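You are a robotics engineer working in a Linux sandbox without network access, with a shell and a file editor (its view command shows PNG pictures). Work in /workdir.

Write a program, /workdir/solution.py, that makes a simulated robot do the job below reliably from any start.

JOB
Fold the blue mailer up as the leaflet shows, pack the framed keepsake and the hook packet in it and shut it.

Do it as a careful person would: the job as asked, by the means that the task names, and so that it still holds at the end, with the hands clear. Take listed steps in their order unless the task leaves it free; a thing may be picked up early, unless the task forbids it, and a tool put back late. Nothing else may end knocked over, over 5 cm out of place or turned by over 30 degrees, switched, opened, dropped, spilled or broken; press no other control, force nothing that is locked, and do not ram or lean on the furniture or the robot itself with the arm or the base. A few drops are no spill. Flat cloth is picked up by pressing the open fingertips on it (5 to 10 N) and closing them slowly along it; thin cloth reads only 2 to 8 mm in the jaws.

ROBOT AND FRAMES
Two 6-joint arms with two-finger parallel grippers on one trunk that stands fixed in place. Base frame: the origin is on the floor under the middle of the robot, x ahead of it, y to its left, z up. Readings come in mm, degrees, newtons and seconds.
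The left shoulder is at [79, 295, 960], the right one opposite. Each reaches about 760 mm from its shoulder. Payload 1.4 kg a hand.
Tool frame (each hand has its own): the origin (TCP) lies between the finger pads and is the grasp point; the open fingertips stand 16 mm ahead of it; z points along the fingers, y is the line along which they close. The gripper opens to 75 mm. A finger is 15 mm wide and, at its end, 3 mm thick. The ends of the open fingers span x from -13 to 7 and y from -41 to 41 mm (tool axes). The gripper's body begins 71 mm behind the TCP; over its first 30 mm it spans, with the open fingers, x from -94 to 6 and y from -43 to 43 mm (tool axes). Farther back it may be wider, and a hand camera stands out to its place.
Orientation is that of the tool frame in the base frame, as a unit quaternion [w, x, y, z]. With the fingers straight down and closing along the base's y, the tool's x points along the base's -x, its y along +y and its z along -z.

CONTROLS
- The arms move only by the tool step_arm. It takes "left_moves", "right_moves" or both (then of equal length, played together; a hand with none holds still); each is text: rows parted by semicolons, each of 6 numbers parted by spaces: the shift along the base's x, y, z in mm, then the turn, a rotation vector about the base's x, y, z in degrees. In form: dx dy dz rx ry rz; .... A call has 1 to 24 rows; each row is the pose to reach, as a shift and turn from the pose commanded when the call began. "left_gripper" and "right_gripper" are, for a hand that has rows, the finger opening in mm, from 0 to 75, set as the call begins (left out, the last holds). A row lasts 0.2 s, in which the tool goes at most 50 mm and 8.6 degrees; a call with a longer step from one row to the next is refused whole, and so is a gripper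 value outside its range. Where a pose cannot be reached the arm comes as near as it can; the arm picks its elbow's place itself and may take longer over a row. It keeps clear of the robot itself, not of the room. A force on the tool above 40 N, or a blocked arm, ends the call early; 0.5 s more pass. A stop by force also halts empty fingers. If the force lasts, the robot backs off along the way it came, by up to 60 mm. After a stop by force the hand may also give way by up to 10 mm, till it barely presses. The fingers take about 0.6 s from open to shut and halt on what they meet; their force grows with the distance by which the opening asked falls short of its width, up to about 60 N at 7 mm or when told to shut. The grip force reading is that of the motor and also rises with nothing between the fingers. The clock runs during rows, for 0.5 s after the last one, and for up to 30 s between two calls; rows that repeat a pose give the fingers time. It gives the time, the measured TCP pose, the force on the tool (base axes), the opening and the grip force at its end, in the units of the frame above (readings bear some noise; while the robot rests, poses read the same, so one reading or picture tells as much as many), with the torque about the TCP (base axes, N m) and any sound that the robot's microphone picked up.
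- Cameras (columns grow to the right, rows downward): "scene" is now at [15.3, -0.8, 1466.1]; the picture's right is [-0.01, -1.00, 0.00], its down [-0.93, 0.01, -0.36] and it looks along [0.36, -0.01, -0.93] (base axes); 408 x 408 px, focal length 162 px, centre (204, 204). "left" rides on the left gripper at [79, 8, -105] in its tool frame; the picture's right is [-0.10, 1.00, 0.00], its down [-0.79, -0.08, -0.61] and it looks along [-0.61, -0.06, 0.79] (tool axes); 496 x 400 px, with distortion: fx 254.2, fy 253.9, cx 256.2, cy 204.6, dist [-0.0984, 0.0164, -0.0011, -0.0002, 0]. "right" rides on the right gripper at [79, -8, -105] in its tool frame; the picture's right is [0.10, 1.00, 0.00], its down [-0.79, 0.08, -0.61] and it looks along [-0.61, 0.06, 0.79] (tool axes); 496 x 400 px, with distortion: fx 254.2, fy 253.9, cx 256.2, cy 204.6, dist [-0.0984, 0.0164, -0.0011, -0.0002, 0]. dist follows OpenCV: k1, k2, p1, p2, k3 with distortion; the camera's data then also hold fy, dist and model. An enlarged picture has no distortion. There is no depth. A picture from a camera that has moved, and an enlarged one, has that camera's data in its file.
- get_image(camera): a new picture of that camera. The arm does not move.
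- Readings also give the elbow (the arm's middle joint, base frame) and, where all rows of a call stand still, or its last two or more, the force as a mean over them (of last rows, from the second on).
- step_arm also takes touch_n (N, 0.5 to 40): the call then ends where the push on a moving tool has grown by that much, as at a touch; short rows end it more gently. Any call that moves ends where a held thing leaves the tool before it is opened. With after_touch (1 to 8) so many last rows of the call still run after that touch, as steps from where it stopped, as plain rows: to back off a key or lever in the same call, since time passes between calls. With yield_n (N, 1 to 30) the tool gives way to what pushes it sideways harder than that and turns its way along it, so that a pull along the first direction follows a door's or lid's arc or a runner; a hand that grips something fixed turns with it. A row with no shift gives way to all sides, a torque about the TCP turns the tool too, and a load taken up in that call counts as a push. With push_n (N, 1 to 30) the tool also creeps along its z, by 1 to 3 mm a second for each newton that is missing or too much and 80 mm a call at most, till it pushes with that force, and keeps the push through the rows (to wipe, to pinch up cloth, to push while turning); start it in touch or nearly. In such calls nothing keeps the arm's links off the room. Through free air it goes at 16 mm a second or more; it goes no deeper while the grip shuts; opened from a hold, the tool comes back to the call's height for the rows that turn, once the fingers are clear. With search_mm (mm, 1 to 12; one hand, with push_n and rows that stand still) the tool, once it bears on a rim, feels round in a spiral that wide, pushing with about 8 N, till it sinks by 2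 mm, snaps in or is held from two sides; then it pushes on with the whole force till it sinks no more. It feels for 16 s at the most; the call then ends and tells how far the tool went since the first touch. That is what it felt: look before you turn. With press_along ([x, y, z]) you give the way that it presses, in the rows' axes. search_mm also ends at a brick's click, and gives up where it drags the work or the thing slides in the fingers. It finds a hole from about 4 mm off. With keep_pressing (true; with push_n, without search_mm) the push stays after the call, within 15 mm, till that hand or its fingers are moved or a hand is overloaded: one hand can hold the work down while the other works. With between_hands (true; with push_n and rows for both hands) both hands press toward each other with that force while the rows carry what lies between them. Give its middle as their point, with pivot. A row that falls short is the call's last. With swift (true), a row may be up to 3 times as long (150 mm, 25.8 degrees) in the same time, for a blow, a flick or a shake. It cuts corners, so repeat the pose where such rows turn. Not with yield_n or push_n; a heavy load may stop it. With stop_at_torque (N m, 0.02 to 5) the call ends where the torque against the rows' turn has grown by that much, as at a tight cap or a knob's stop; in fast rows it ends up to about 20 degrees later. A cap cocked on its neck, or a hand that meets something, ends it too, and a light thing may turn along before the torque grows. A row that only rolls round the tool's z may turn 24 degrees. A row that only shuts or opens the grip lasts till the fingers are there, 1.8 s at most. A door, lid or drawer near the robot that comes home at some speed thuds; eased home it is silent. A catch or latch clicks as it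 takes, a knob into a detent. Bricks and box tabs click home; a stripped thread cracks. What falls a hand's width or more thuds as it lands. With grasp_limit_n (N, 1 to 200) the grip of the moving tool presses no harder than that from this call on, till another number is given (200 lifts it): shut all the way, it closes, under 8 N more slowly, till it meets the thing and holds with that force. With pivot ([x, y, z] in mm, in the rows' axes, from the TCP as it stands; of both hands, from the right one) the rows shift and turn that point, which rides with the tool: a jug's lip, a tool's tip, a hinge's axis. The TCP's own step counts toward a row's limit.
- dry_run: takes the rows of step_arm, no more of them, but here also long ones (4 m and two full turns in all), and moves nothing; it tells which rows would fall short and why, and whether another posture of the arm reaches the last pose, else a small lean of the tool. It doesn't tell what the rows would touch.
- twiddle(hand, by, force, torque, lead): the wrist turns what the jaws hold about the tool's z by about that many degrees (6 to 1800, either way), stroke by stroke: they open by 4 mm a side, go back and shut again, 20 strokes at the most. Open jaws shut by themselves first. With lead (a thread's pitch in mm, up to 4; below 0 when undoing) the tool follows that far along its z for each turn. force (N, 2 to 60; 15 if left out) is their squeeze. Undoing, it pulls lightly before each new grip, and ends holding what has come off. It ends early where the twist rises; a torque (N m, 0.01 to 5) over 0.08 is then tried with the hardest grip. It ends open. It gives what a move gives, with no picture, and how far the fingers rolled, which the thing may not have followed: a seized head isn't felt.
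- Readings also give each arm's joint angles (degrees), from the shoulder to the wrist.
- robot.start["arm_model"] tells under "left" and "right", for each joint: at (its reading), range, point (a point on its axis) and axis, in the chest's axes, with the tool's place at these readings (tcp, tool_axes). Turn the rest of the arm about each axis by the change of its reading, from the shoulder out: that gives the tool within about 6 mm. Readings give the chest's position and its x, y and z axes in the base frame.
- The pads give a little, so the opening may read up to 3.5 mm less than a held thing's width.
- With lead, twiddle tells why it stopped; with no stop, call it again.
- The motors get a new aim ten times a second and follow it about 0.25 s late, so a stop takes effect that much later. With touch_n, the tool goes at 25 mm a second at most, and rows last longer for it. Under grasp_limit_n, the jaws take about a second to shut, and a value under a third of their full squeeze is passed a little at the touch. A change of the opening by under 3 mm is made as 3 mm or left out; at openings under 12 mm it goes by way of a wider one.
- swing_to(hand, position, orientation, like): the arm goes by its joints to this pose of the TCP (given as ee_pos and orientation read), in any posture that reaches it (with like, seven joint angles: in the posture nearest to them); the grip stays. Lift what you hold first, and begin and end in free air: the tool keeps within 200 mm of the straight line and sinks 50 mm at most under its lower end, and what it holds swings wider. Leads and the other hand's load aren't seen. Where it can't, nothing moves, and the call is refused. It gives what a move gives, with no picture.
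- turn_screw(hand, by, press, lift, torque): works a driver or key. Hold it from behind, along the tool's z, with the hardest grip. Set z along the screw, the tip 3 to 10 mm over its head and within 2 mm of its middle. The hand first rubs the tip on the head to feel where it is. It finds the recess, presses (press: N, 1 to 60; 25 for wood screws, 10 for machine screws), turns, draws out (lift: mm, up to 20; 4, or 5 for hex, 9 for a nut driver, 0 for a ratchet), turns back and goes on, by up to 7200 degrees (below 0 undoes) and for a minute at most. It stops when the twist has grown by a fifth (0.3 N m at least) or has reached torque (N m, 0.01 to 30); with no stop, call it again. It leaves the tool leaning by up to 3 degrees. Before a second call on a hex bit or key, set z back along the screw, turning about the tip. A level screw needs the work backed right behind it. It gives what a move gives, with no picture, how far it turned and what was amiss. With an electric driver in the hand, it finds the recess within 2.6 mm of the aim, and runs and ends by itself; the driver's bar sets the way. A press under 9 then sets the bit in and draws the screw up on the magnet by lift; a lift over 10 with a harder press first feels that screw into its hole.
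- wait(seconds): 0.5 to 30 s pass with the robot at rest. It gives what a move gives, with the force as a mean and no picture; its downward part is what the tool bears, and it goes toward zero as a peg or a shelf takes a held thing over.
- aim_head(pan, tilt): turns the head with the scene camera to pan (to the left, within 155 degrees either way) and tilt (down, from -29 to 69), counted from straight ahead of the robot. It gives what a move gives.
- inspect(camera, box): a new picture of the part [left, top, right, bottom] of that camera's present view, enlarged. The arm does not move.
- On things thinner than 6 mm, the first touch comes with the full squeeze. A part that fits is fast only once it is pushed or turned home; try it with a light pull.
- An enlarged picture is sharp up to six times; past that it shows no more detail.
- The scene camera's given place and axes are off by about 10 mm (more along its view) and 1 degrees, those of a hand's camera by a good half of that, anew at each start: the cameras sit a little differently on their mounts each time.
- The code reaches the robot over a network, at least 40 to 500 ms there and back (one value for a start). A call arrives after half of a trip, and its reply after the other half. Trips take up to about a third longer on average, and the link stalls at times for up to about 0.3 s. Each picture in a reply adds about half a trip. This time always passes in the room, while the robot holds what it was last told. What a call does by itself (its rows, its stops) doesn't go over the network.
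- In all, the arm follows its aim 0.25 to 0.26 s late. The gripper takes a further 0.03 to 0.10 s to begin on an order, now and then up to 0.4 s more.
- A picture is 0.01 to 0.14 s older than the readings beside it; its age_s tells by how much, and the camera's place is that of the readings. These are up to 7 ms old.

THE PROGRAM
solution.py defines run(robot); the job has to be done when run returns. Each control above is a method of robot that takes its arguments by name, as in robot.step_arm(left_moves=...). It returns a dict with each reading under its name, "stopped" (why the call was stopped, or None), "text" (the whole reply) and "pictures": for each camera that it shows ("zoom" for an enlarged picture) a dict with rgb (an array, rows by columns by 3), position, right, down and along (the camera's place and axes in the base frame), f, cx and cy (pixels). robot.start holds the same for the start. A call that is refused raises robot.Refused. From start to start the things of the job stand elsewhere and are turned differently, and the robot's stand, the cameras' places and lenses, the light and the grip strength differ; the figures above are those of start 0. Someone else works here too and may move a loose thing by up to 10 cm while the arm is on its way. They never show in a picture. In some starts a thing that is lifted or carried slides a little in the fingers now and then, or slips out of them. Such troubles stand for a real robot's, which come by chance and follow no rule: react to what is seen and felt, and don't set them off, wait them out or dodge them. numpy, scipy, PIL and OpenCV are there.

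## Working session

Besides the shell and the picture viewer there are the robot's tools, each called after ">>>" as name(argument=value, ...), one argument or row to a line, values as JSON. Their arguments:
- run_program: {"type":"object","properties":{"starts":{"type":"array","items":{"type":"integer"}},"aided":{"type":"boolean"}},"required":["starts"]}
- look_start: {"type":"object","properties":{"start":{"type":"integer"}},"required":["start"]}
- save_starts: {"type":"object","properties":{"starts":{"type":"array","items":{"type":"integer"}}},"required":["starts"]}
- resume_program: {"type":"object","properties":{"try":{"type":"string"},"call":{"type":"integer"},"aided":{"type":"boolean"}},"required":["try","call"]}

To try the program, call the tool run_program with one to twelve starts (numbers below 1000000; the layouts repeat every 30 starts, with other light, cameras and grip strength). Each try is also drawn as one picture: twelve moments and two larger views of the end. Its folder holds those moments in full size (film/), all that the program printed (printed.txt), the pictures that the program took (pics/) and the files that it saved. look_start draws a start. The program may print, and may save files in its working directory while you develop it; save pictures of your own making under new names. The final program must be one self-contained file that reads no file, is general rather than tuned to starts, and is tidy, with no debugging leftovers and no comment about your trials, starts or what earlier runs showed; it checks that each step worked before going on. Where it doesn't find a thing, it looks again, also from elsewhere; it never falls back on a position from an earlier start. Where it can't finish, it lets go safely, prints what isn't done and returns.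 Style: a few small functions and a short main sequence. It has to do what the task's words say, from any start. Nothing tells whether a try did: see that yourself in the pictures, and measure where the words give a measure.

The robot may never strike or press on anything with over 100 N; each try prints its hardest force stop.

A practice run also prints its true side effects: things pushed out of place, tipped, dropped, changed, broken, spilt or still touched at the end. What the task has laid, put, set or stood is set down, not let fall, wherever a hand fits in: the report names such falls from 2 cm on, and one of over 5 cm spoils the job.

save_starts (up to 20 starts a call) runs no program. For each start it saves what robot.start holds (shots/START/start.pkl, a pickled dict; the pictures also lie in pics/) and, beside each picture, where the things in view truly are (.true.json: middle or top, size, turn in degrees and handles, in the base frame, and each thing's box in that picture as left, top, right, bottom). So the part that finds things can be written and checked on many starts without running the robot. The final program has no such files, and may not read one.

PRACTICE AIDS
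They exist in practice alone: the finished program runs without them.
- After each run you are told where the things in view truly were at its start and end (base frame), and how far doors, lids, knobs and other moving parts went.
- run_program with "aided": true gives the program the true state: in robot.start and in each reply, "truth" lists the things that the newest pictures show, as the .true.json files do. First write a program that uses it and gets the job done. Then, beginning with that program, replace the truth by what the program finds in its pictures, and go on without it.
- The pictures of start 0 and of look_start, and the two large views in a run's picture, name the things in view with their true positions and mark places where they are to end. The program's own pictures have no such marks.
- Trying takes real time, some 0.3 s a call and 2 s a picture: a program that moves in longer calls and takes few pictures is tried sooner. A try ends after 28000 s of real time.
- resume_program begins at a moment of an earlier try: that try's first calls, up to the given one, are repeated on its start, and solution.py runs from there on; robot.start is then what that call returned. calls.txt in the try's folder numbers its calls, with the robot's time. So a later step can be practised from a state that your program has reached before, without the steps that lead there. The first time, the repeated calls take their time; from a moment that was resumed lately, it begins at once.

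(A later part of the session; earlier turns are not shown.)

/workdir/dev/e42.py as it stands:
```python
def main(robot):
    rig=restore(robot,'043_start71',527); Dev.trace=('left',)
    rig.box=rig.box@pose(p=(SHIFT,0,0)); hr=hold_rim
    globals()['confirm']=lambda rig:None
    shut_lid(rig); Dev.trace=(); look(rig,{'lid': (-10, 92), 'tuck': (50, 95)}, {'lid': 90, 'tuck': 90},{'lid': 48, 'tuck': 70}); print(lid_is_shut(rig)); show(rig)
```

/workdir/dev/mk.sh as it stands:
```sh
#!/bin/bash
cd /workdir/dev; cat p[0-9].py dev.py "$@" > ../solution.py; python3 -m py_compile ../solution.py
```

```bash
cd /workdir/dev; cat p6.py p7.py dev.py e40.py e41.py; ls /workdir /workdir/tries 2>/dev/null | head -80
```

```text
# ---------------------------------------------------------------- front and back walls

def by_front(rig, out, up, tilt, pitch=25, finger=0.0):
    """The left hand at a place measured from the front crease."""
    return crosswise(rig, (-61.5 - out, 45, CARD / 2 + up), tilt, pitch, finger)


def on_front(rig, angle, depth=14, pitch=42):
    """The left hand in line with the front wall, its fingertips some way down from the edge."""
    return by_front(rig, (60 - depth) * cosd(angle), (60 - depth) * sind(angle), angle - 90, pitch)


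def prise_front(rig):
    """Lever the flat front wall up by its edge with one finger, while the other presses on the floor."""
    def at(tilt, opening, height=0.0):
        return by_front(rig, -8, CARD / 2 + height, tilt, finger=opening / 2)

    def pressing(force, opening=0.0):
        return {'left': np.r_[0, 0, -force, rig.box[:3, 1] * force * opening / 2]}

    arm = rig.arms['left']
    come(rig, 'left')
    rig.move(left=[at(-2.5, 74, 110), at(-2.5, 74, 8)], grip={'left': 74}, pace=40, grasp_limit_n=200)
    rig.settle('left')
    confirm(rig)
    rig.move(left=at(-2.5, 74, -1), push=pressing(4), pace=4)
    rig.move(left=at(-2.5, 74), push=pressing(25), rows=4)
    rig.move(left=at(-2.5, 68), grip={'left': 0}, push=pressing(25), grasp_limit_n=18, hold=5); show(rig, 'squeezed', 'left')
    for tilt in (10, 30, 48):
        if arm.opening < 45:
            break
        rig.move(left=at(tilt, arm.opening), push=pressing(25, arm.opening), hold=12 * (tilt == 48))
    show(rig, 'prised', 'left')
    rig.move(left=at(tilt, 74), grip={'left': 74}, push=pressing(8, 74), grasp_limit_n=200, hold=1)
    rig.move(left=at(tilt, 74, 12))
    rig.move(left=[by_front(rig, 62, 50, 0, finger=-35), by_front(rig, 62, 120, 0, finger=-35)])


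def raise_front(rig):
    """Push the front wall upright, pinch it and fold it over so far that it stays standing."""
    def behind(angle, out, up=-22.0, opening=70):
        return by_front(rig, 60 * cosd(angle) + out, max(60 * sind(angle) + up, 3), 0, 42, -opening / 2)

    def resisting(angle):
        return {'left': rig.box[:3, :3] @ (sind(angle), 0, cosd(angle)) * 0.04 * angle}

    def bent(angle):
        return {'left': np.r_[0, 0, -4, rig.box[:3, 1] * (3 * angle + 80)]}

    rest = rig.angles['front']
    come(rig, 'left')
    rig.move(left=[behind(rest, 8, 90), behind(rest, 8, 25)], grip={'left': 70}, pace=40, grasp_limit_n=200)
    hold_down(rig, 'right', (25, -50), hand(35, 0, 20), 25, 30)
    rig.move(left=[behind(rest, 8), behind(rest, -2)], pace=10)
    for angle in (45, 65, 88):
        if angle > rest:
            rig.move(left=behind(angle, -3), push=resisting(angle), pace=6)
    for opening in (45, 20):
        rig.move(left=behind(88, 0, opening=opening), grip={'left': opening}, push=resisting(70), rows=2)
    rig.move(left=on_front(rig, 90, 22), push=resisting(60))
    pinch(rig, 'left')
    rig.move(left=on_front(rig, 90), push=bent(90))
    stand_back(rig, 'right')
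    park(rig, 'right')
    for angle in (110, 130, 148):
        rig.move(left=on_front(rig, angle), push=bent(angle), pace=12)
    rig.call('wait', seconds=9); show(rig, 'held', 'left')
    rig.move(left=[on_front(rig, 120), on_front(rig, 86)], pace=25)
    let_go_front(rig)


def grab_front(rig, pitch=15):
    """Pinch the standing front wall with the left hand.  Returns the hand's pose in the mailer's frame."""
    grasp = on_front(rig, rig.angles['front'], 22, pitch)
    come(rig, 'left')
    rig.move(left=[raised(grasp, 90), raised(grasp, 32)], grip={'left': 36}, pace=40, grasp_limit_n=200)
    rig.settle('left', within=2)
    confirm(rig)
    rig.move(left=grasp, pace=12)
    pinch(rig, 'left')
    return inv(rig.box) @ grasp


def let_go_front(rig):
    rig.move(grip={'left': 30}, hold=2)
    rig.move(left=[raised(rig.arms['left'].goal, 90), aside(rig, 'left')], pace=30)


def carry(rig, target):
    """Slide the mailer to a pose by its standing front wall."""
    rig.move(left=target @ grab_front(rig), pace=12, hold=1)
    let_go_front(rig)


def rolled(rig, edge, angle):
    """The mailer's pose when it is tipped sideways about the line v = edge."""
    return rig.box @ about(np.array([0, edge, 0.0]), (-np.sign(edge), 0, 0), angle)


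def raise_back(rig):
    """Lift the blank's right side, pinch the back wall's right ear and fold the wall over by it."""
    def on_ear(box, back, ear, out=0, slant=24):
        along, across = np.array([-sind(slant), cosd(slant), 0]), np.array([-cosd(slant), -sind(slant), 0])
        grasp = pose(np.array([across, np.cross(along, across), along]).T, (101.5, -132, 0) - out * along)
        return panel_frames(box, {'back': back, 'right back ear': ear})['right back ear'] @ grasp

    def tipped(angle, turn=0):
        return rig.box @ pose(rot(z=turn)) @ about(np.array([-61.5, 0, 0]), (0, -1, 0), angle)

    rest = rig.angles['back']
    turn, ear = np.interp(rest, (0, 50), (-9, 0)), np.interp(rest, (0, 50), (18, 0))
    grasp, lifted = grab_front(rig, 25), tipped(0, turn) @ inv(rig.box) @ rolled(rig, 164, 13)
    come(rig, 'right')
    rig.move(left=lifted @ grasp, right=raised(on_ear(lifted, rest, ear, 90), 40), grip={'right': 66}, pace=30)
    rig.move(right=on_ear(lifted, rest, ear, 60))
    rig.settle('right', within=2)
    rig.move(right=on_ear(lifted, rest, ear), pace=12)
    try:
        pinch(rig, 'right')
    except Mishap:
        rig.move(right=on_ear(lifted, rest, ear, 90), grip={'right': 30})
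        rig.move(left=rig.box @ grasp)
        raise
    let_go_front(rig)
    park(rig, 'left')
    stages = ((22, -8, 10, 25), (22, -5, 25, 18), (20, -2, 50, 8), (20, 0, 75, 0), (16, 0, 100, -8), (11, 0, 125, -15), (8, 0, 146, -18))
    for tip, turn, back, ear in stages:
        if back > rest:
            load = (1.4 * back + 36) * np.r_[0, 0, -1 / 123, -rig.box[:3, 1]]
            rig.move(right=on_ear(tipped(tip, turn), back, ear), push={'right': load}, pace=12)
    rig.call('wait', seconds=9); show(rig, 'held', 'right')
    rig.move(right=on_ear(tipped(5), 124, -17))
    rig.move(grip={'right': 60}, hold=1); show(rig, 'opened', 'right')
    rig.move(right=[on_ear(rig.box, 88, -4, out, 36) for out in (25, 85)] + [aside(rig, 'right')])


# ---------------------------------------------------------------- ears and side walls

EAR_IN = 72
LOCKED = {'outer': 90, 'rim': 81, 'inner': 99, 'front ear': 90, 'back ear': 90}


def push_ear(rig, side, wall, peak):
    """Sweep an ear round with the shut fingers, far enough past square that it stays square."""
    s, t, name = SIDES[side], 1 if wall == 'back' else -1, f'{side} {wall} ear'
    postures = {'front': [(-80, -22, 33), (-80, -14, 45), (-80, 8, 46), (-80, 17, 44)],
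                'back': [(-8, 45, 6), (0, 48, 22), (0, 45, 36), (0, 33, 40)]}[wall]

    def at(angle, behind=4, outward=0, up=0):
        height = np.interp(angle, [0, 75, 145], [12, 31, 13])
        place = apply(panel_frames(np.eye(4), {**rig.angles, name: angle})[name], (t * (61.5 + height), s * 144, -behind))
        yaw, roll, pitch = (np.interp(angle, [0, 45, 90, 140], column) for column in zip(*postures))
        return tool(rig, place + (0, s * outward, up), hand(s * yaw, -s * roll, pitch))

    first = min(rig.angles.get(name, 0), 70) - 8
    come(rig, side)
    rig.move(grip={side: 0}, pace=40, **{side: at(first, 22, 70, 80)})
    rig.move(**{side: [at(first, 22, 50, 15), at(first, 18)]})
    load = panel_frames(rig.box, {**rig.angles, name: peak})[name][:3, 2]
    rig.move(pace=10, push={side: 1.3 * load}, **{side: [at(a) for a in np.linspace(first, peak, 9)]})
    rig.call('wait', seconds=8); show(rig, 'held', side)
    rig.move(**{side: [at(a) for a in (115, 85, 60)] + [at(60, 15, 40, 80)]})


def fold_ears(rig, side):
    hold_floor(rig, OTHER[side])
    for wall in ('back', 'front'):
        if rig.angles[f'{side} {wall} ear'] < EAR_IN:
            push_ear(rig, side, wall, 146)
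    stand_back(rig, OTHER[side])


def bend_sides(rig):
    """Tip the mailer onto each side in turn, which leaves the outer walls standing off the table."""
    grasp = grab_front(rig)
    for side, s in SIDES.items():
        if rig.angles[f'{side} outer'] < 17:
            rig.move(left=[rolled(rig, 103 * s, a) @ grasp for a in (15, 30, 45)], push={'left': (0, 0, -2)})
            rig.call('wait', seconds=5); show(rig, 'held', 'left')
            rig.move(left=[rolled(rig, 103 * s, a) @ grasp for a in (30, 15, 0)])
    let_go_front(rig)


def jaws(rig, side, place, lean, finger=0.0, u=-6, pitch=22):
    """The tool pose, leaning outward, with a point between the fingertips at a place (outward, up) beside the floor."""
    s = SIDES[side]
    return tool(rig, (u, s * place[0], place[1]), hand(0, -s * lean, pitch), TIP + (0, s * finger, 0))


def square_wall(rig, side, wall):
    """Nudge a wall that has sagged outward back upright."""
    s, t = SIDES[side], 1 if wall == 'back' else -1
    R = {'front': hand(-75 * s, 30 * s, 35), 'back': hand(8 * s, -62 * s, -10)}[wall]

    def at(out, v=86, z=42):
        return tool(rig, (t * (63 + out), s * v, z), R, CORNER if wall == 'back' else TIP)

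    come(rig, side)
    rig.move(grip={side: 0}, pace=30, **{side: [at(25, 200, 110), at(30, 130, 60), at(28)]})
    rig.move(pace=8, push={side: -t * rig.box[:3, 0]}, hold=2, **{side: at(1 if wall == 'back' else -3)}); show(rig, 'nudged', side)
    rig.move(pace=30, **{side: [at(25), at(28, 130, 60), at(25, 200, 110)]})


def on_chain(outer, bend, reach=48):
    """A point (outward, up) on the outside of the inner wall, with the outer wall and both top creases at these angles."""
    legs = ((61.1, outer), (6.7, outer + bend), (reach, outer + 2 * bend), (-2, outer + 2 * bend + 90))
    return np.array([103.2, CARD / 2]) + sum(length * np.array([cosd(a), sind(a)]) for length, a in legs)


def roll_side(rig, side, clicks):
    """Raise an outer wall, roll the inner wall over the ears and squeeze until its tabs are in their slots."""
    def go(way, opening=None, **options):
        rig.move(grip=None if opening is None else {side: opening}, **{side: way}, **options)

    come(rig, side)
    go(jaws(rig, side, (262, 70), 45), 0, pace=40, grasp_limit_n=200)
    go([jaws(rig, side, (250, 22), 45), jaws(rig, side, (217, 18), 45)])
    go([jaws(rig, side, on_chain(a, bend), 45 + a / 5, -2) for a, bend in ((22, 0), (36, 2), (50, 4), (62, 8), (72, 14))], pace=12)
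    for opening in (20, 40, 62):
        go(jaws(rig, side, on_chain(72, 14), 60, -opening / 2 - 2), opening, rows=2)
    for outer, bend, height in ((80, 24, 50), (85, 35, 48), (88, 47, 46), (90, 58, 40), (90, 70, 29)):
        lower = np.array([105 + height * cosd(outer), height])
        out, down = lower - on_chain(outer, bend)
        opening = np.hypot(out, down)
        go(jaws(rig, side, lower, np.degrees(np.arctan2(-down, out)), opening / 2), opening, pace=10, rows=3)
    go(jaws(rig, side, (105, 22), 0, 13), 26, pace=10, rows=3, push={side: (0, 0, -3)})
    astride = jaws(rig, side, (100, 25), 0)
    for squeeze in (12, 16, 20):
        go(astride, 0, hold=6, grasp_limit_n=45)
        go(astride, 14, hold=3, grasp_limit_n=200)
        go(astride, 0, hold=6, grasp_limit_n=squeeze)
        for force in (8, 14, 19, 24):
            if rig.clicks < clicks:
                go(raised(astride, -4), push={side: (0, 0, -force)}, hold=2)
        go(astride, rows=3)
        go(astride, 20, hold=2, grasp_limit_n=200)
        if rig.clicks >= clicks:
            break
    go([jaws(rig, side, (100, 85), 0), aside(rig, side)])


def lock_side(rig, side, clicks):
    """Square the front and back walls, then roll one side wall over their ears until so many clicks have been heard."""
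    hold_floor(rig, OTHER[side])
    for wall in ('back', 'front'):
        if rig.angles[wall] < 84 and side == 'right':
            square_wall(rig, side, wall)
    roll_side(rig, side, clicks); show(rig, 'clicks %d' % rig.clicks)
    stand_back(rig, OTHER[side])
    if rig.clicks >= clicks:
        rig.angles.update({f'{side} {name}': angle for name, angle in LOCKED.items()}, front=88, back=88)

# ======== development aids
import pickle, sys, time, os
np.set_printoptions(precision=1, suppress=True, linewidth=170)
class Tee:
    def __init__(s): s.f = open('out.txt', 'w')
    def write(s, x): s.f.write(x); s.f.flush()
    def flush(s): pass
NAMES = {'front wall': 'front', 'back wall': 'back', 'lid': 'lid', 'tuck flap': 'tuck'}
for _s in SIDES:
    NAMES.update({f'{_s} {a}': f'{_s} {b}' for a, b in (('front ear', 'front ear'), ('back ear', 'back ear'), ('outer wall', 'outer'), ('wall top', 'rim'), ('inner wall', 'inner'), ('lid wing', 'wing'))})
SHORT = {n: {'front': 'F', 'back': 'B', 'lid': 'L', 'tuck': 'T'}.get(n) or ''.join(w[0] for w in n.split()) for n in NAMES.values()}
class Dev:
    shown = {}; trace = (); states = {}; head = None
    n = 0; true = {}; truebox = None; things = {}; log = []; fresh = set(); views = []
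_call = Rig.call
def dcall(self, name, **kw):
    r = _call(self, name, **kw); Dev.n += 1
    if r.get('sound') or r.get('sounds'): print('   SOUND', Dev.n, r.get('sound') or r.get('sounds'))
    if r.get('stopped'): print('   STOP', Dev.n, r['stopped'])
    elif name == 'step_arm':
        extra = [l for l in r['text'].split('\n') if l and not l.startswith(('t:', 'left_', 'right_', 'chest', 'head pan', 'left joints allow', 'right joints allow', 'stops so far'))]
        if extra: print('   NOTE', Dev.n, ' | '.join(extra)[:250])
    if r.get('truth'):
        Dev.fresh = set(); A = []; Q = []
        for t in r['truth']:
            n = t['name'].replace('blue mailer ', ''); Dev.things[n] = t
            if n in NAMES:
                Dev.true[NAMES[n]] = t['now']; Dev.fresh.add(NAMES[n])
        m = Dev.things.get('blue mailer')
        if m: Dev.truebox = flat_pose(*m['centre'][:2], m['yaw'] + 90)
    Dev.log.append((Dev.n, name, kw, {k: v for k, v in r.items() if k != 'pictures'}, {s: (a.q.copy(), a.command.copy(), a.goal.copy()) for s, a in self.arms.items()}))
    Dev.states[Dev.n] = pickle.dumps(({k: v for k, v in self.__dict__.items() if k not in ('robot', 'arms', 'reading', 'whole', 'room')}, {s: a.__dict__ for s, a in self.arms.items()}, Dev.n, Dev.true, Dev.things))
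    Dev.head = (self.whole.__dict__ if self.whole else None, self.room)
    return r
Rig.call = dcall
def show(rig, tag='', *sides):
    m = Dev.things.get('blue mailer')
    s = '#%d %s | ' % (Dev.n, tag)
    if m:
        d = place_of(inv(rig.box) @ Dev.truebox @ getattr(rig, 'gauge', np.eye(4)))
        if np.abs(d).max() > 1.5: s += 'd(%d %d %d) ' % tuple(np.round(d))
        if m['tilt'] or m['centre'][2] > 742: s += 'tilt %d z %d ' % (m['tilt'], m['centre'][2] - 741)
        s += ' '.join('%s=%d%s' % (SHORT[n], round(a), '' if n in Dev.fresh else '?') for n in PANELS for a in [Dev.true.get(n, 0)] if abs(a - Dev.shown.get(n, 0)) >= 1.5 or (tag == '' and abs(a) >= 1.5))
        Dev.shown.update({n: a for n, a in Dev.true.items() if abs(a - Dev.shown.get(n, 0)) >= 1.5})
    for h in sides:
        a = rig.arms[h]; Bi = inv(rig.box)
        s += ' | %s %s e%s F%s o%.0f' % (h[0], apply(Bi @ a.true(), TIP), apply(Bi @ a.true(), TIP) - apply(Bi @ a.goal, TIP), np.round(Bi[:3, :3] @ rig.reading[h + '_ft_force']).astype(int), a.opening)
        if np.abs(a.push[:3]).max() > .5: s += ' p%s' % np.round(Bi[:3, :3] @ a.push[:3]).astype(int)
    print(s)
def snap(rig, name, cam='scene', at=(30, 0, 30), radius=190):
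    v = head_view(rig, apply(rig.box, at), radius) if cam == 'scene' else hand_view(rig, cam)
    cv2.imwrite(name + '.png', v.rgb[:, :, ::-1])
    pickle.dump((v.__dict__, rig.box, dict(Dev.true), Dev.truebox, {s: (a.true(), a.opening, a.q) for s, a in rig.arms.items()}), open(name + '.pkl', 'wb'))
    return v
def restore(robot, path, call=None):
    if call is None: st, arms, Dev.n, Dev.true, Dev.things = pickle.load(open('/workdir/runs/' + path, 'rb'))
    else:
        Dev.states, head = pickle.load(open('/workdir/runs/' + path + '/states.pkl', 'rb')); Dev.states = {k: v for k, v in Dev.states.items() if k <= call}
        st, arms, Dev.n, Dev.true, Dev.things = pickle.loads(Dev.states[call]); w = View.__new__(View); w.__dict__.update(head[0]); st.update(whole=w, room=head[1])
    rig = Rig.__new__(Rig); rig.clicks = 0; rig.__dict__.update(st); rig.robot = robot; rig.reading = robot.start; rig.arms = {}
    for s, d in arms.items():
        a = Arm.__new__(Arm); a.__dict__.update(d); rig.arms[s] = a; a.__dict__.setdefault('surplus', np.zeros(6))
    m = Dev.things.get('blue mailer')
    if m: Dev.truebox = flat_pose(*m['centre'][:2], m['yaw'] + 90)
    return rig
def run(robot):
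    sys.stdout = Tee(); t = time.time()
    try: main(robot)
    except Exception:
        import traceback; traceback.print_exc(file=sys.stdout)
    finally:
        pickle.dump(Dev.log, open('log.pkl', 'wb')); pickle.dump((Dev.states, Dev.head), open('states.pkl', 'wb')); print('real %.0f s' % (time.time() - t))
_move = Rig.move
def dmove(self, *a, **kw):
    r = _move(self, *a, **kw)
    if Dev.trace: show(self, '.', *Dev.trace)
    return r
Rig.move = dmove
def sync(rig):
    if not hasattr(rig, 'gauge'): rig.gauge = inv(Dev.truebox) @ rig.box
    rig.box = Dev.truebox @ rig.gauge
    rig.angles.update({n: a for n, a in Dev.true.items()})

def seen(rig, view, box, angles, free, bad):
    """log a vision result against the truth"""
    t = Dev.truebox
    line = '#%d %s bad %.3f' % (Dev.n, 'confirm' if free is None else 'look', bad)
    d = place_of(inv(rig.box) @ box)
    if free is not None: line += ' at %s' % np.round(place_of(box)).astype(int)
    line += ' moved %s' % d
    if t is not None:
        if not hasattr(rig, 'gauge'): rig.gauge = inv(t) @ rig.box
        line += ' err %s' % place_of(inv(t @ rig.gauge) @ box)
        if free is not None: line += ' | ' + ' '.join('%s=%d(%+d%s)' % (SHORT[n], round(angles[n]), round(angles[n] - Dev.true.get(n, 0)), '' if n in Dev.fresh else '?') for n in PANELS if n in free or abs(angles[n] - Dev.true.get(n, 0)) > 6)
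    elif free: line += ' | ' + ' '.join('%s=%d' % (SHORT[n], round(angles[n])) for n in free)
    if free is not None or bad > 0.02 or (np.abs(d) > (3, 3, 1.5)).any(): print(line)
    name = 'v%03d' % Dev.n
    pickle.dump((view.__dict__, rig.box, dict(rig.angles), box, angles, free, dict(Dev.true), t, {s: a.__dict__ for s, a in rig.arms.items()}), open(name + '.pkl', 'wb'))
    im = view.rgb.copy(); im[cv2.Canny((draw_mailer(view, box, angles) * 255).astype(np.uint8), 100, 200) > 0] = (255, 0, 0)
    cv2.imwrite(name + '.png', im[:, :, ::-1])

def spotted(rig, view, name, found):
    t = Dev.things.get(name); line = '#%d %s %s' % (Dev.n, 'hand' if view.dist.any() else 'head', name.split()[1])
    im = view.rgb.copy()
    if found is None: line += ' NOT FOUND'
    else:
        line += ' %s z%d score %.2f %.2f' % (place_of(found), found[2, 3], *Dev.found[:2])
        im[cv2.Canny((Dev.found[2] * 255).astype(np.uint8), 100, 200) > 0] = (255, 0, 0)
    if t: line += ' true %s %d tilt %s' % (t['centre'], (t['yaw'] + 90 * ('keep' in name)) % 180, t['tilt'])
    print(line); cv2.imwrite('g%03d.png' % Dev.n, im[:, :, ::-1])
    pickle.dump((view.__dict__, Dev.things, {s: a.__dict__ for s, a in rig.arms.items()}, rig.box), open('g%03d.pkl' % Dev.n, 'wb'))
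def main(robot): job(robot)
def fix(rig):
    for side in SIDES: rig.angles.update({f'{side} {name}': angle for name, angle in LOCKED.items()})
def main(robot):
    rig=restore(robot,'042_start71',363); fix(rig)
    pack(rig); Dev.trace=('left','right'); close(rig); show(rig)
/workdir:
__pycache__
dev
pics
runs
shots
solution.py
start0
```

```bash
cd /workdir/runs; ls | tail -20; sed -n '1,3p;522,532p' 043_start71/calls.txt | cut -c1-160; wc -l 043_start71/calls.txt; cat /workdir/dev/lg.sh; grep -n "==" 043_start71/out.txt
```

```text
035_start10
035_start6
036_start6
037_start6
038_start6
039_start6
040_start30
040_start41
040_start42
040_start44
040_start52
040_start56
041_start41
042_start60
042_start68
042_start71
042_start72
042_start74
042_start82
043_start71
1 4.7 s step_arm
2 6.3 s step_arm
3 7.9 s aim_head
522 1316.0 s step_arm
523 1318.4 s step_arm
524 1320.8 s step_arm
525 1326.6 s step_arm
526 1329.4 s step_arm
527 1329.7 s inspect
528 1332.6 s step_arm
529 1337.0 s step_arm
530 1340.7 s step_arm
531 1344.3 s step_arm
532 1345.6 s wait
643 043_start71/calls.txt
#!/bin/bash
# lg.sh RUN [from-pattern] [max lines]: compact log
awk -v p="${2:-.}" '$0~p{f=1} f' ../runs/$1/out.txt | grep -v "confirm bad 0.0" | sed -E 's/ (lr|li|rr|ri)=(60|80)\([-+0-9?]*\)//g; s/; the commanded pose is now the measured one//; s/\(the readings are from after the stop\)//; s/ +/ /g; s/\[ /[/g; s/ \]/]/g; s/score //; s/ tilt 0//' | awk '!(/^position|no longer where/ && seen[substr($0,1,14)]++ > 3)' | cut -c1-${4:-190} | head -${3:-60}
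5:== packing the goods 374
12:== packing the goods 399
19:== packing the goods 423
33:== folding the right wing in 441
59:== folding the left wing in 473
80:== creasing the tuck flap 499
103:== shutting the lid 527
132:== shutting the lid 563
164:== shutting the lid 602
```

```bash
cd /workdir/dev; sed 's/SHIFT/0/' e42.py > /tmp/e.py; ./mk.sh /tmp/e.py
```

```text
(no output)
```

>>> resume_program(
  try="043_start71",
  call=527,
  aided=true,
)

```text
start 71: the program ran to its end; ended at 1455 s after 41 calls; force stops 0; side effects: none; picture: runs/044_start71/film.png
truly, at the start (base frame, mm): blue mailer middle [321.0, 7.0, 741.0], turned -100.0 degrees; framed keepsake middle [424.0, -310.0, 754.0], turned -73.0 degrees; blue mailer inside top [324.0, 6.0, 743.0], turned -100.0 degrees; hook packet middle [322.0, -334.0, 754.0], turned -82.0 degrees; blue mailer front wall middle [230.0, 23.0, 741.0], turned to 0.0 degrees (shut 90.0, open 0.0); blue mailer right front ear middle [209.0, -103.0, 741.0], turned to -0.0 degrees (shut 90.0, open 0.0); blue mailer right outer wall middle [298.0, -125.0, 741.0], turned to 0.0 degrees (shut 90.0, open 0.0); blue mailer right wall top middle [292.0, -158.0, 741.0], turned to 0.0 degrees (shut 90.0, open 0.0); blue mailer back wall middle [411.0, -9.0, 741.0], turned to -0.0 degrees (shut 90.0, open 0.0); blue mailer right back ear middle [388.0, -134.0, 741.0], turned to 0.0 degrees (shut 90.0, open 0.0); blue mailer left front ear middle [253.0, 148.0, 741.0], turned to -0.0 degrees (shut 90.0, open 0.0); blue mailer right inner wall middle [286.0, -191.0, 741.0], turned to 0.0 degrees (shut 90.0, open 0.0); blue mailer left outer wall middle [344.0, 139.0, 741.0], turned to 0.0 degrees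 (shut 90.0, open 0.0); goods board middle [381.0, -320.0, 743.0], turned -77.0 degrees; blue mailer left wall top middle [349.0, 173.0, 741.0], turned to 0.0 degrees (shut 90.0, open 0.0); blue mailer left back ear middle [432.0, 117.0, 741.0], turned to 0.0 degrees (shut 90.0, open 0.0)
truly, at the end (base frame, mm): goods board middle [381.0, -320.0, 743.0], turned -77.0 degrees; blue mailer left wall top middle [399.0, 167.0, 803.0], turned to 80.8 degrees (shut 90.0, open 0.0); blue mailer left outer wall middle [399.0, 171.0, 772.0], turned to 89.6 degrees (shut 90.0, open 0.0); blue mailer left inner wall middle [399.0, 164.0, 774.0], turned to 98.4 degrees (shut 90.0, open 0.0); blue mailer left lid wing middle [399.0, 159.0, 778.0], turned to 90.8 degrees (shut 90.0, open 0.0)
truly, parts that move: blue mailer front wall turns from 90 (shut) to 0 (open) degrees: 0 at the start, 0 to 89.5 on the way, 89.4 at the end; blue mailer right front ear turns from 90 (shut) to 0 (open) degrees: -0 at the start, -0 to -0 on the way, -0 at the end; blue mailer right outer wall turns from 90 (shut) to 0 (open) degrees: 0 at the start, 0 to 90.4 on the way, 89.6 at the end; blue mailer right wall top turns from 90 (shut) to 0 (open) degrees: 0 at the start, 0 to 80.4 on the way, 80.4 at the end; blue mailer back wall turns from 90 (shut) to 0 (open) degrees: -0 at the start, -0 to 91.3 on the way, 90.7 at the end; blue mailer right back ear turns from 90 (shut) to 0 (open) degrees: 0 at the start, 0 to 0 on the way, 0 at the end; blue mailer left front ear turns from 90 (shut) to 0 (open) degrees: -0 at the start, -0 to -0 on the way, -0 at the end; blue mailer right inner wall turns from 90 (shut) to 0 (open) degrees: 0 at the start, 0 to 99 on the way, 98.9 at the end
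```

```bash
cd /workdir/dev; ./lg.sh 044_start71 . 60 200
```

```text
#528 . | d(-1 6 0) F=90? B=91? L=-2? T=64? lfe=90? lbe=90? lo=90 lr=81 li=98 lw=91 rfe=90? rbe=90? ro=90? rr=80? ri=99? rw=89? | l [-103.9 447.1 173.9] e[-1.4 0.6 0.2] F[-3 -3 -2] o60
#531 . | d(-1 6 0) | l [31.3 108. 269.8] e[-1.4 -1.2 0.5] F[-7 3 -4] o60
#533 . | d(-1 6 0) | l [31.3 108. 269.8] e[-1.4 -1.2 0.5] F[-7 4 -5] o60
#534 . | d(-1 6 0) | l [31.3 108. 269.8] e[-1.4 -1.2 0.5] F[-9 2 -5] o60
#535 . | d(-1 6 0) | l [86.1 1.6 216.4] e[-6.7 2.4 -6.9] F[-7 4 -3] o60
#537 . | d(-1 6 0) | l [93.2 -1.1 223.] e[0.4 -0.3 -0.4] F[-8 6 -4] o60
#538 . | d(-1 6 0) L=5 T=86 | l [49.8 -2. 183.2] e[8.2 -1.2 -4.3] F[8 -4 6] o60 p[2 0 -4]
#539 . | d(-1 6 0) L=15 T=93 | l [28.6 -1.9 171.5] e[13.6 -1.1 2.8] F[7 -3 4] o60 p[2 0 -3]
#540 . | d(-1 6 0) L=33 T=94 | l [0.1 -1.8 146.4] e[5.4 -1. 1.8] F[5 -3 4] o60 p[1 0 -3]
#541 . | d(-1 6 0) L=47 | l [-16.7 -1.8 122.1] e[1.3 -1. 1.6] F[5 -4 3] o60 p[2 0 -2]
#542 . | d(0 6 0) T=100 | l [-16.9 -0.9 121.1] e[5.6 -0.1 2.6] F[1 -2 4] o51 p[4 0 -3]
#543 . | d(2 6 -1) L=51 T=105 | l [-18.2 -0.3 116.1] e[4.3 0.5 2.1] F[2 -4 3] o47 p[4 0 -3]
#544 . | d(6 6 -2) L=53 T=107 | l [-18. 0.5 111.2] e[4. 1.3 1.2] F[2 -3 2] o42 p[4 0 -3]
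#545 . | d(6 6 -2) T=119 | l [-16.5 -0. 107.5] e[5.8 0.7 2.5] F[2 -3 2] o37 p[4 0 -3]
#546 . | d(6 6 -2) L=62 | l [-21.2 0.2 95.8] e[6.2 1. 3.2] F[1 -4 2] o37 p[5 0 -3]
#547 . | d(7 6 -3) L=64 T=123 | l [-19.3 -0.7 88.4] e[11.9 0.1 8.8] F[0 1 5] o39 p[5 0 -2]
#548 . | d(7 6 -3) L=75 T=101 | l [-35.4 0.3 73.3] e[1.4 1.1 -3.1] F[0 2 2] o49 p[-1 0 -4]
#549 . | d(7 6 -3) L=78 T=99 | l [-43.1 2.3 71.7] e[1.1 3.1 -4.] F[-2 4 1] o58 p[-1 0 -4]
#550 . | d(7 6 -3) L=83 T=96 | l [-52.6 3. 69.7] e[2. 3.8 -4.5] F[-4 3 1] o75 p[0 0 -4]
#551 . | d(7 6 -3) L=88 T=91 | l [-53.2 3.5 64.] e[2.4 4.2 -5.8] F[-4 2 3] o75 p[0 0 -6]
#552 . | d(7 6 -3) L=91 T=89 | l [-52.7 3.1 60.8] e[3.2 3.9 -4.6] F[-5 4 8] o74 p[0 0 -9]
#553 . | d(7 6 -3) | l [-52.4 3.4 60.3] e[3.5 4.2 -2.2] F[-3 0 16] o74 p[1 0 -13]
#554 pressed | d(7 6 -3) | l [-52.2 3.4 60.3] e[3.7 4.2 -2.2] F[-3 1 15] o74 p[1 0 -13]
#555 . | d(7 6 -3) | l [-52.9 2.4 62.3] e[2.9 3.2 -0.1] F[3 -3 -2] o75
#556 . | d(7 6 -3) | l [-56.4 0.1 181.1] e[-0.5 0.9 -1.3] F[-1 0 -3] o74
#557 . | d(7 6 -3) | l [-10.3 240.7 169.3] e[-0.3 0.7 -0.7] F[-5 -3 -1] o74
#558 . | d(7 6 -3) | l [-10.1 240.6 169.4] e[-0.1 0.6 -0.6] F[-6 -3 -1] o74
#559 . | d(7 6 -3) | l [-10.1 240.6 169.4] e[-0.1 0.6 -0.6] F[-5 -3 -2] o74
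#560 . | d(7 6 -3) | l [-10.1 240.6 169.4] e[-0.1 0.6 -0.6] F[-6 -2 -2] o74
#563 look bad 0.000 at [406 59 -2] moved [10.3 3.6 -2.4] err [3. -2.5 0.1] | L=92(+1?) T=90(+2?)
#566 look bad 0.004 at [401 55 -3] moved [-4.6 -4.6 -0.8] err [-1.6 -7.1 -0.7] | L=93(+2)
True
#568 | d(-3 3 0) F=89? B=91? L=91? T=88? lfe=90? lbe=90? lo=90 lr=81 li=98 lw=91 rfe=90? rbe=90? ro=90? rr=80? ri=99? rw=89?
real 143 s
```

View /workdir/runs/044_start71/film.png

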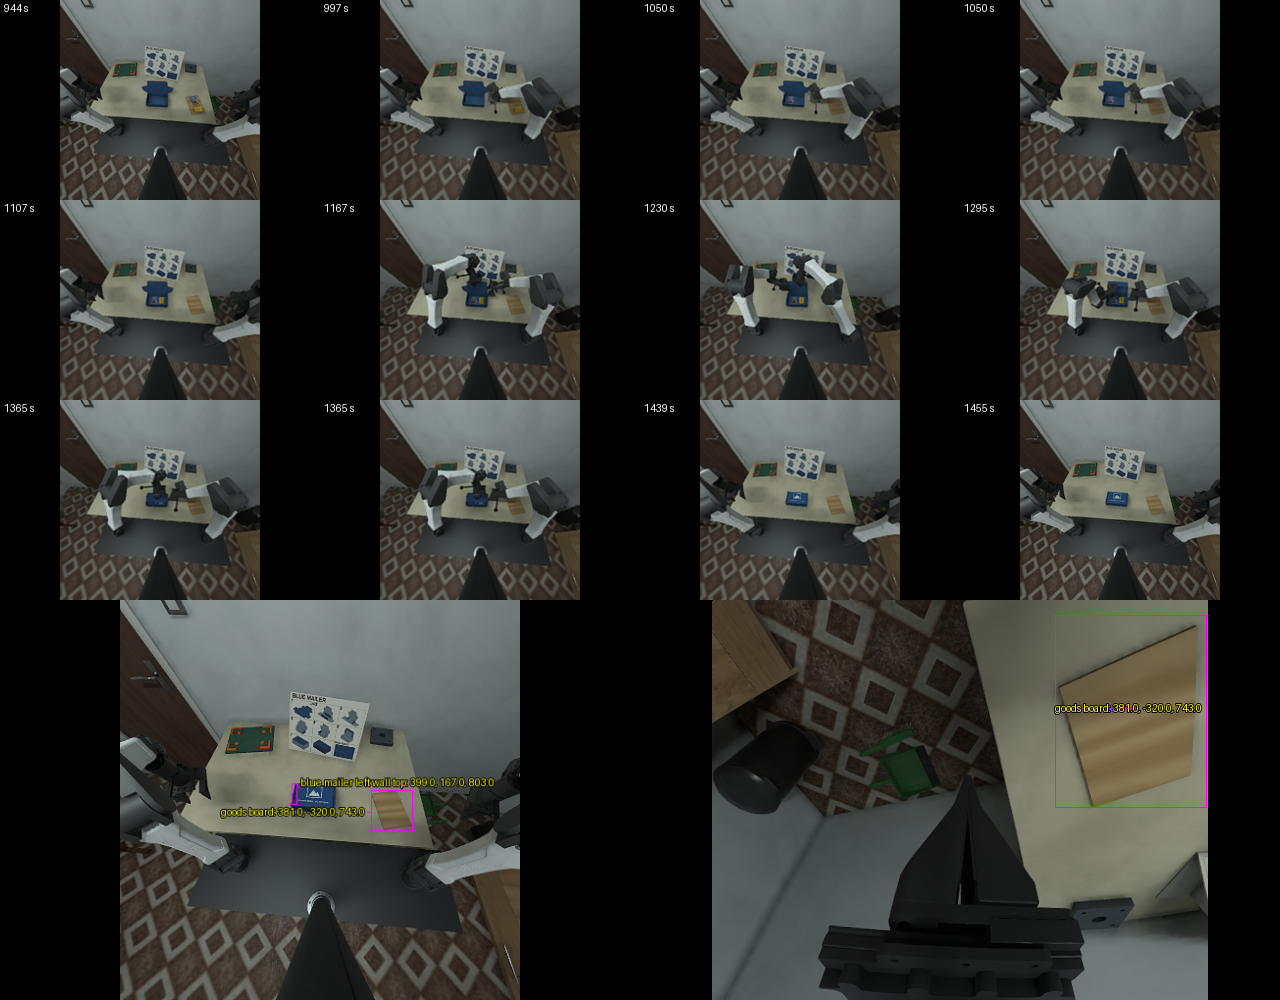

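```bash
cd /workdir/dev; sed 's/SHIFT/5/' e42.py > /tmp/e.py; ./mk.sh /tmp/e.py
```

```text
(no output)
```

>>> resume_program(
  try="043_start71",
  call=527,
  aided=true,
)

```text
start 71: the program ran to its end; ended at 1459 s after 43 calls; force stops 0; side effects: none; picture: runs/045_start71/film.png
truly, at the start (base frame, mm): blue mailer middle [321.0, 7.0, 741.0], turned -100.0 degrees; framed keepsake middle [424.0, -310.0, 754.0], turned -73.0 degrees; blue mailer inside top [324.0, 6.0, 743.0], turned -100.0 degrees; hook packet middle [322.0, -334.0, 754.0], turned -82.0 degrees; blue mailer front wall middle [230.0, 23.0, 741.0], turned to 0.0 degrees (shut 90.0, open 0.0); blue mailer right front ear middle [209.0, -103.0, 741.0], turned to -0.0 degrees (shut 90.0, open 0.0); blue mailer right outer wall middle [298.0, -125.0, 741.0], turned to 0.0 degrees (shut 90.0, open 0.0); blue mailer right wall top middle [292.0, -158.0, 741.0], turned to 0.0 degrees (shut 90.0, open 0.0); blue mailer back wall middle [411.0, -9.0, 741.0], turned to -0.0 degrees (shut 90.0, open 0.0); blue mailer right back ear middle [388.0, -134.0, 741.0], turned to 0.0 degrees (shut 90.0, open 0.0); blue mailer left front ear middle [253.0, 148.0, 741.0], turned to -0.0 degrees (shut 90.0, open 0.0); blue mailer right inner wall middle [286.0, -191.0, 741.0], turned to 0.0 degrees (shut 90.0, open 0.0); blue mailer left outer wall middle [344.0, 139.0, 741.0], turned to 0.0 degrees (shut 90.0, open 0.0); goods board middle [381.0, -320.0, 743.0], turned -77.0 degrees; blue mailer left wall top middle [349.0, 173.0, 741.0], turned to 0.0 degrees (shut 90.0, open 0.0); blue mailer left back ear middle [432.0, 117.0, 741.0], turned to 0.0 degrees (shut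 90.0, open 0.0)
truly, at the end (base frame, mm): goods board middle [381.0, -320.0, 743.0], turned -77.0 degrees; blue mailer left wall top middle [406.0, 167.0, 803.0], turned to 80.8 degrees (shut 90.0, open 0.0); blue mailer left outer wall middle [406.0, 170.0, 772.0], turned to 89.6 degrees (shut 90.0, open 0.0); blue mailer left inner wall middle [406.0, 163.0, 774.0], turned to 98.4 degrees (shut 90.0, open 0.0); blue mailer left lid wing middle [406.0, 159.0, 778.0], turned to 90.8 degrees (shut 90.0, open 0.0)
truly, parts that move: blue mailer front wall turns from 90 (shut) to 0 (open) degrees: 0 at the start, 0 to 89.5 on the way, 89.4 at the end; blue mailer right front ear turns from 90 (shut) to 0 (open) degrees: -0 at the start, -0 to -0 on the way, -0 at the end; blue mailer right outer wall turns from 90 (shut) to 0 (open) degrees: 0 at the start, 0 to 90.4 on the way, 89.6 at the end; blue mailer right wall top turns from 90 (shut) to 0 (open) degrees: 0 at the start, 0 to 80.5 on the way, 80.5 at the end; blue mailer back wall turns from 90 (shut) to 0 (open) degrees: -0 at the start, -0 to 91.3 on the way, 90.7 at the end; blue mailer right back ear turns from 90 (shut) to 0 (open) degrees: 0 at the start, 0 to 0 on the way, 0 at the end; blue mailer left front ear turns from 90 (shut) to 0 (open) degrees: -0 at the start, -0 to -0 on the way, -0 at the end; blue mailer right inner wall turns from 90 (shut) to 0 (open) degrees: 0 at the start, 0 to 99 on the way, 98.8 at the end
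```

```bash
cd /workdir/dev; ./lg.sh 045_start71 '#537' 18 150; tail -5 ../runs/045_start71/out.txt | cut -c1-150; sed 's/SHIFT/-5/' e42.py > /tmp/e.py; ./mk.sh /tmp/e.py
```

```text
#537 . | d(-6 6 0) | l [93.7 -0.4 225.7] e[1. 0.3 2.3] F[1 0 -2] o60
#538 . | d(-6 6 0) | l [93.5 -1.4 225.4] e[0.7 -0.6 2.] F[10 -4 3] o60
#539 . | d(-6 6 0) | l [91.1 -0.3 222.6] e[-1.6 0.5 -0.8] F[4 -2 0] o60
#540 . | d(-6 6 0) L=3 T=85 | l [50.9 2.1 185.] e[9.4 2.9 -2.5] F[9 -4 4] o60 p[2 0 -4]
#541 . | d(-6 6 0) L=15 T=93 | l [25.4 2.1 171.5] e[10.4 2.9 2.9] F[8 -2 5] o60 p[2 0 -3]
#542 . | d(-6 6 0) L=33 T=97 | l [-2.3 2.1 146.5] e[3. 2.8 1.9] F[5 -3 6] o60 p[2 0 -3]
#543 . | d(-6 6 0) L=48 | l [-19.8 2.2 121.] e[-1.9 3. 0.6] F[4 -4 4] o60 p[2 0 -3]
#544 . | d(-5 6 0) T=101 | l [-21.1 3. 120.7] e[1.5 3.8 2.1] F[3 -2 4] o51 p[4 0 -3]
#545 . | d(-4 6 -1) L=52 T=106 | l [-22.9 3.6 115.3] e[-0.5 4.4 1.2] F[3 -3 4] o46 p[4 0 -3]
#546 . | d(6 6 -4) | l [-16.7 2.8 111.3] e[5.3 3.6 1.3] F[3 -3 3] o43 p[4 0 -3]
#547 . | d(7 6 -4) T=123 | l [-13. 2.4 108.6] e[9.3 3.2 3.6] F[2 -2 2] o37 p[4 0 -3]
#548 . | d(7 6 -4) L=60 | l [-18. 2.4 97.4] e[9.3 3.2 4.7] F[2 -3 2] o36 p[5 0 -3]
#549 . | d(7 6 -4) L=66 T=120 | l [-21.3 2. 87.2] e[10. 2.8 7.6] F[-2 1 6] o40 p[5 0 -2]
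#550 . | d(7 6 -4) L=72 T=102 | l [-31.8 2.5 76.1] e[5. 3.3 -0.3] F[-1 4 3] o48 p[-1 0 -4]
#551 . | d(7 6 -4) L=78 T=99 | l [-43.2 3.1 71.6] e[1.1 3.9 -4.1] F[-4 3 2] o58 p[-1 0 -4]
#552 . | d(7 6 -4) L=82 T=97 | l [-51. 3.8 70.4] e[3.6 4.6 -3.8] F[-4 3 2] o75 p[0 0 -4]
#553 . | d(7 6 -4) L=88 T=92 | l [-51.8 4. 64.1] e[3.8 4.8 -5.6] F[-4 2 4] o75 p[0 0 -6]
#554 . | d(7 6 -4) L=91 T=89 | l [-51.8 4. 60.8] e[4.1 4.8 -4.6] F[-6 3 8] o75 p[0 0 -9]
#565 look bad 0.000 at [411  59  -4] moved [10.   3.3 -3.9] err [ 2.8 -2.7 -0.4] | L=92(+1?) T=90(+2?)
#568 look bad 0.004 at [406  55  -4] moved [-4.7 -4.9 -0.9] err [-1.9 -7.6 -1.2] | L=93(+2)
True
#570  | d(-3 3 0) F=89? B=91? L=91? T=88? lfe=90? lbe=90? lo=90 lr=81 li=98 lw=91 rfe=90? rbe=90? ro=90? rr=80? ri=99? rw=89?
real 154 s
```

>>> resume_program(
  try="043_start71",
  call=527,
  aided=true,
)

```text
start 71: the program ran to its end; ended at 1458 s after 43 calls; force stops 0; side effects: none; picture: runs/046_start71/film.png
truly, at the start (base frame, mm): blue mailer middle [321.0, 7.0, 741.0], turned -100.0 degrees; framed keepsake middle [424.0, -310.0, 754.0], turned -73.0 degrees; blue mailer inside top [324.0, 6.0, 743.0], turned -100.0 degrees; hook packet middle [322.0, -334.0, 754.0], turned -82.0 degrees; blue mailer front wall middle [230.0, 23.0, 741.0], turned to 0.0 degrees (shut 90.0, open 0.0); blue mailer right front ear middle [209.0, -103.0, 741.0], turned to -0.0 degrees (shut 90.0, open 0.0); blue mailer right outer wall middle [298.0, -125.0, 741.0], turned to 0.0 degrees (shut 90.0, open 0.0); blue mailer right wall top middle [292.0, -158.0, 741.0], turned to 0.0 degrees (shut 90.0, open 0.0); blue mailer back wall middle [411.0, -9.0, 741.0], turned to -0.0 degrees (shut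 90.0, open 0.0); blue mailer right back ear middle [388.0, -134.0, 741.0], turned to 0.0 degrees (shut 90.0, open 0.0); blue mailer left front ear middle [253.0, 148.0, 741.0], turned to -0.0 degrees (shut 90.0, open 0.0); blue mailer right inner wall middle [286.0, -191.0, 741.0], turned to 0.0 degrees (shut 90.0, open 0.0); blue mailer left outer wall middle [344.0, 139.0, 741.0], turned to 0.0 degrees (shut 90.0, open 0.0); goods board middle [381.0, -320.0, 743.0], turned -77.0 degrees; blue mailer left wall top middle [349.0, 173.0, 741.0], turned to 0.0 degrees (shut 90.0, open 0.0); blue mailer left back ear middle [432.0, 117.0, 741.0], turned to 0.0 degrees (shut 90.0, open 0.0)
truly, at the end (base frame, mm): goods board middle [381.0, -320.0, 743.0], turned -77.0 degrees; blue mailer left wall top middle [395.0, 167.0, 803.0], turned to 80.8 degrees (shut 90.0, open 0.0); blue mailer left outer wall middle [395.0, 171.0, 772.0], turned to 89.6 degrees (shut 90.0, open 0.0); blue mailer left inner wall middle [395.0, 164.0, 774.0], turned to 98.4 degrees (shut 90.0, open 0.0); blue mailer left lid wing middle [395.0, 159.0, 778.0], turned to 90.8 degrees (shut 90.0, open 0.0)
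truly, parts that move: blue mailer front wall turns from 90 (shut) to 0 (open) degrees: 0 at the start, 0 to 89.5 on the way, 89.4 at the end; blue mailer right front ear turns from 90 (shut) to 0 (open) degrees: -0 at the start, -0 to -0 on the way, -0 at the end; blue mailer right outer wall turns from 90 (shut) to 0 (open) degrees: 0 at the start, 0 to 90.4 on the way, 89.6 at the end; blue mailer right wall top turns from 90 (shut) to 0 (open) degrees: 0 at the start, 0 to 80.3 on the way, 80.3 at the end; blue mailer back wall turns from 90 (shut) to 0 (open) degrees: -0 at the start, -0 to 91.3 on the way, 90.7 at the end; blue mailer right back ear turns from 90 (shut) to 0 (open) degrees: 0 at the start, 0 to 0 on the way, 0 at the end; blue mailer left front ear turns from 90 (shut) to 0 (open) degrees: -0 at the start, -0 to -0 on the way, -0 at the end; blue mailer right inner wall turns from 90 (shut) to 0 (open) degrees: 0 at the start, 0 to 99 on the way, 98.9 at the end
```

```bash
cd /workdir/dev; ./lg.sh 046_start71 '#537' 18 150; tail -5 ../runs/046_start71/out.txt | cut -c1-150
```

```text
#537 . | d(4 6 0) | l [93.4 0.7 226.4] e[0.7 1.5 3.] F[0 2 -3] o60
#538 . | d(4 6 0) | l [93.1 -0.2 226.1] e[0.3 0.6 2.8] F[4 0 0] o60
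#539 . | d(4 6 0) | l [92.5 -1.6 223.8] e[-0.3 -0.8 0.5] F[4 -2 0] o60
#540 . | d(4 6 0) L=5 T=85 | l [53.2 -0.1 184.2] e[11.6 0.7 -3.2] F[5 -2 4] o60 p[2 0 -4]
#541 . | d(4 6 0) L=17 T=90 | l [26.9 -0.2 169.2] e[11.9 0.6 0.5] F[8 -4 3] o60 p[1 0 -3]
#542 . | d(4 6 0) L=34 | l [0.8 -0. 145.6] e[6.1 0.8 1.] F[6 -4 4] o60 p[1 0 -3]
#543 . | d(4 6 0) L=46 | l [-14.5 -0.3 122.6] e[3.4 0.5 2.2] F[5 -3 3] o60 p[2 0 -2]
#544 . | d(5 6 0) T=98 | l [-14.5 0.5 121.1] e[8.1 1.3 2.6] F[3 -2 2] o51 p[4 0 -3]
#545 . | d(5 6 0) L=50 T=105 | l [-15.6 0.8 116.5] e[6.8 1.6 2.4] F[4 -3 4] o47 p[4 0 -3]
#546 . | d(6 7 -1) L=53 T=107 | l [-18.6 1. 110.9] e[3.4 1.8 0.8] F[3 -3 3] o42 p[4 0 -3]
#547 . | d(6 7 -1) L=57 T=112 | l [-20.3 0.9 105.4] e[2. 1.7 0.4] F[2 -3 4] o39 p[4 0 -3]
#548 . | d(10 6 -2) L=63 | l [-21.8 1.4 95.3] e[5.6 2.2 2.6] F[2 -3 0] o39 p[5 0 -3]
#549 . | d(10 6 -2) L=70 T=109 | l [-25.7 1.5 84.2] e[5.6 2.2 4.6] F[-3 -1 4] o39 p[5 0 -2]
#550 . | d(11 6 -2) L=72 T=102 | l [-31.9 0.2 77.1] e[4.9 1. 0.7] F[0 2 3] o48 p[-1 0 -4]
#551 . | d(11 6 -2) L=79 T=98 | l [-44.9 2.4 71.3] e[-0.6 3.2 -4.4] F[-3 3 2] o58 p[-1 0 -4]
#552 . | d(11 6 -2) L=82 T=97 | l [-52.5 3.4 71.] e[2. 4.1 -3.2] F[-4 4 2] o75 p[0 0 -4]
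#553 . | d(11 6 -2) L=89 T=91 | l [-53.4 3.4 63.5] e[2.2 4.2 -6.3] F[-3 3 3] o75 p[0 0 -6]
#554 . | d(11 6 -2) L=91 T=89 | l [-54.3 3.4 61.] e[1.6 4.2 -4.3] F[-5 3 7] o75 p[0 0 -9]
#565 look bad 0.000 at [404  60  -1] moved [13.   3.7 -1.5] err [ 2.5 -2.7  0.1] | L=92(+0?) T=91(+3?)
#568 look bad 0.000 at [399  55  -2] moved [-4.4 -4.2 -0.5] err [-1.9 -6.8 -0.4] | L=93(+2)
True
#570  | d(-3 3 0) F=89? B=91? L=92? T=88? lfe=90? lbe=90? lo=90 lr=81 li=98 lw=91 rfe=90? rbe=90? ro=90? rr=80? ri=99? rw=89?
real 176 s
```

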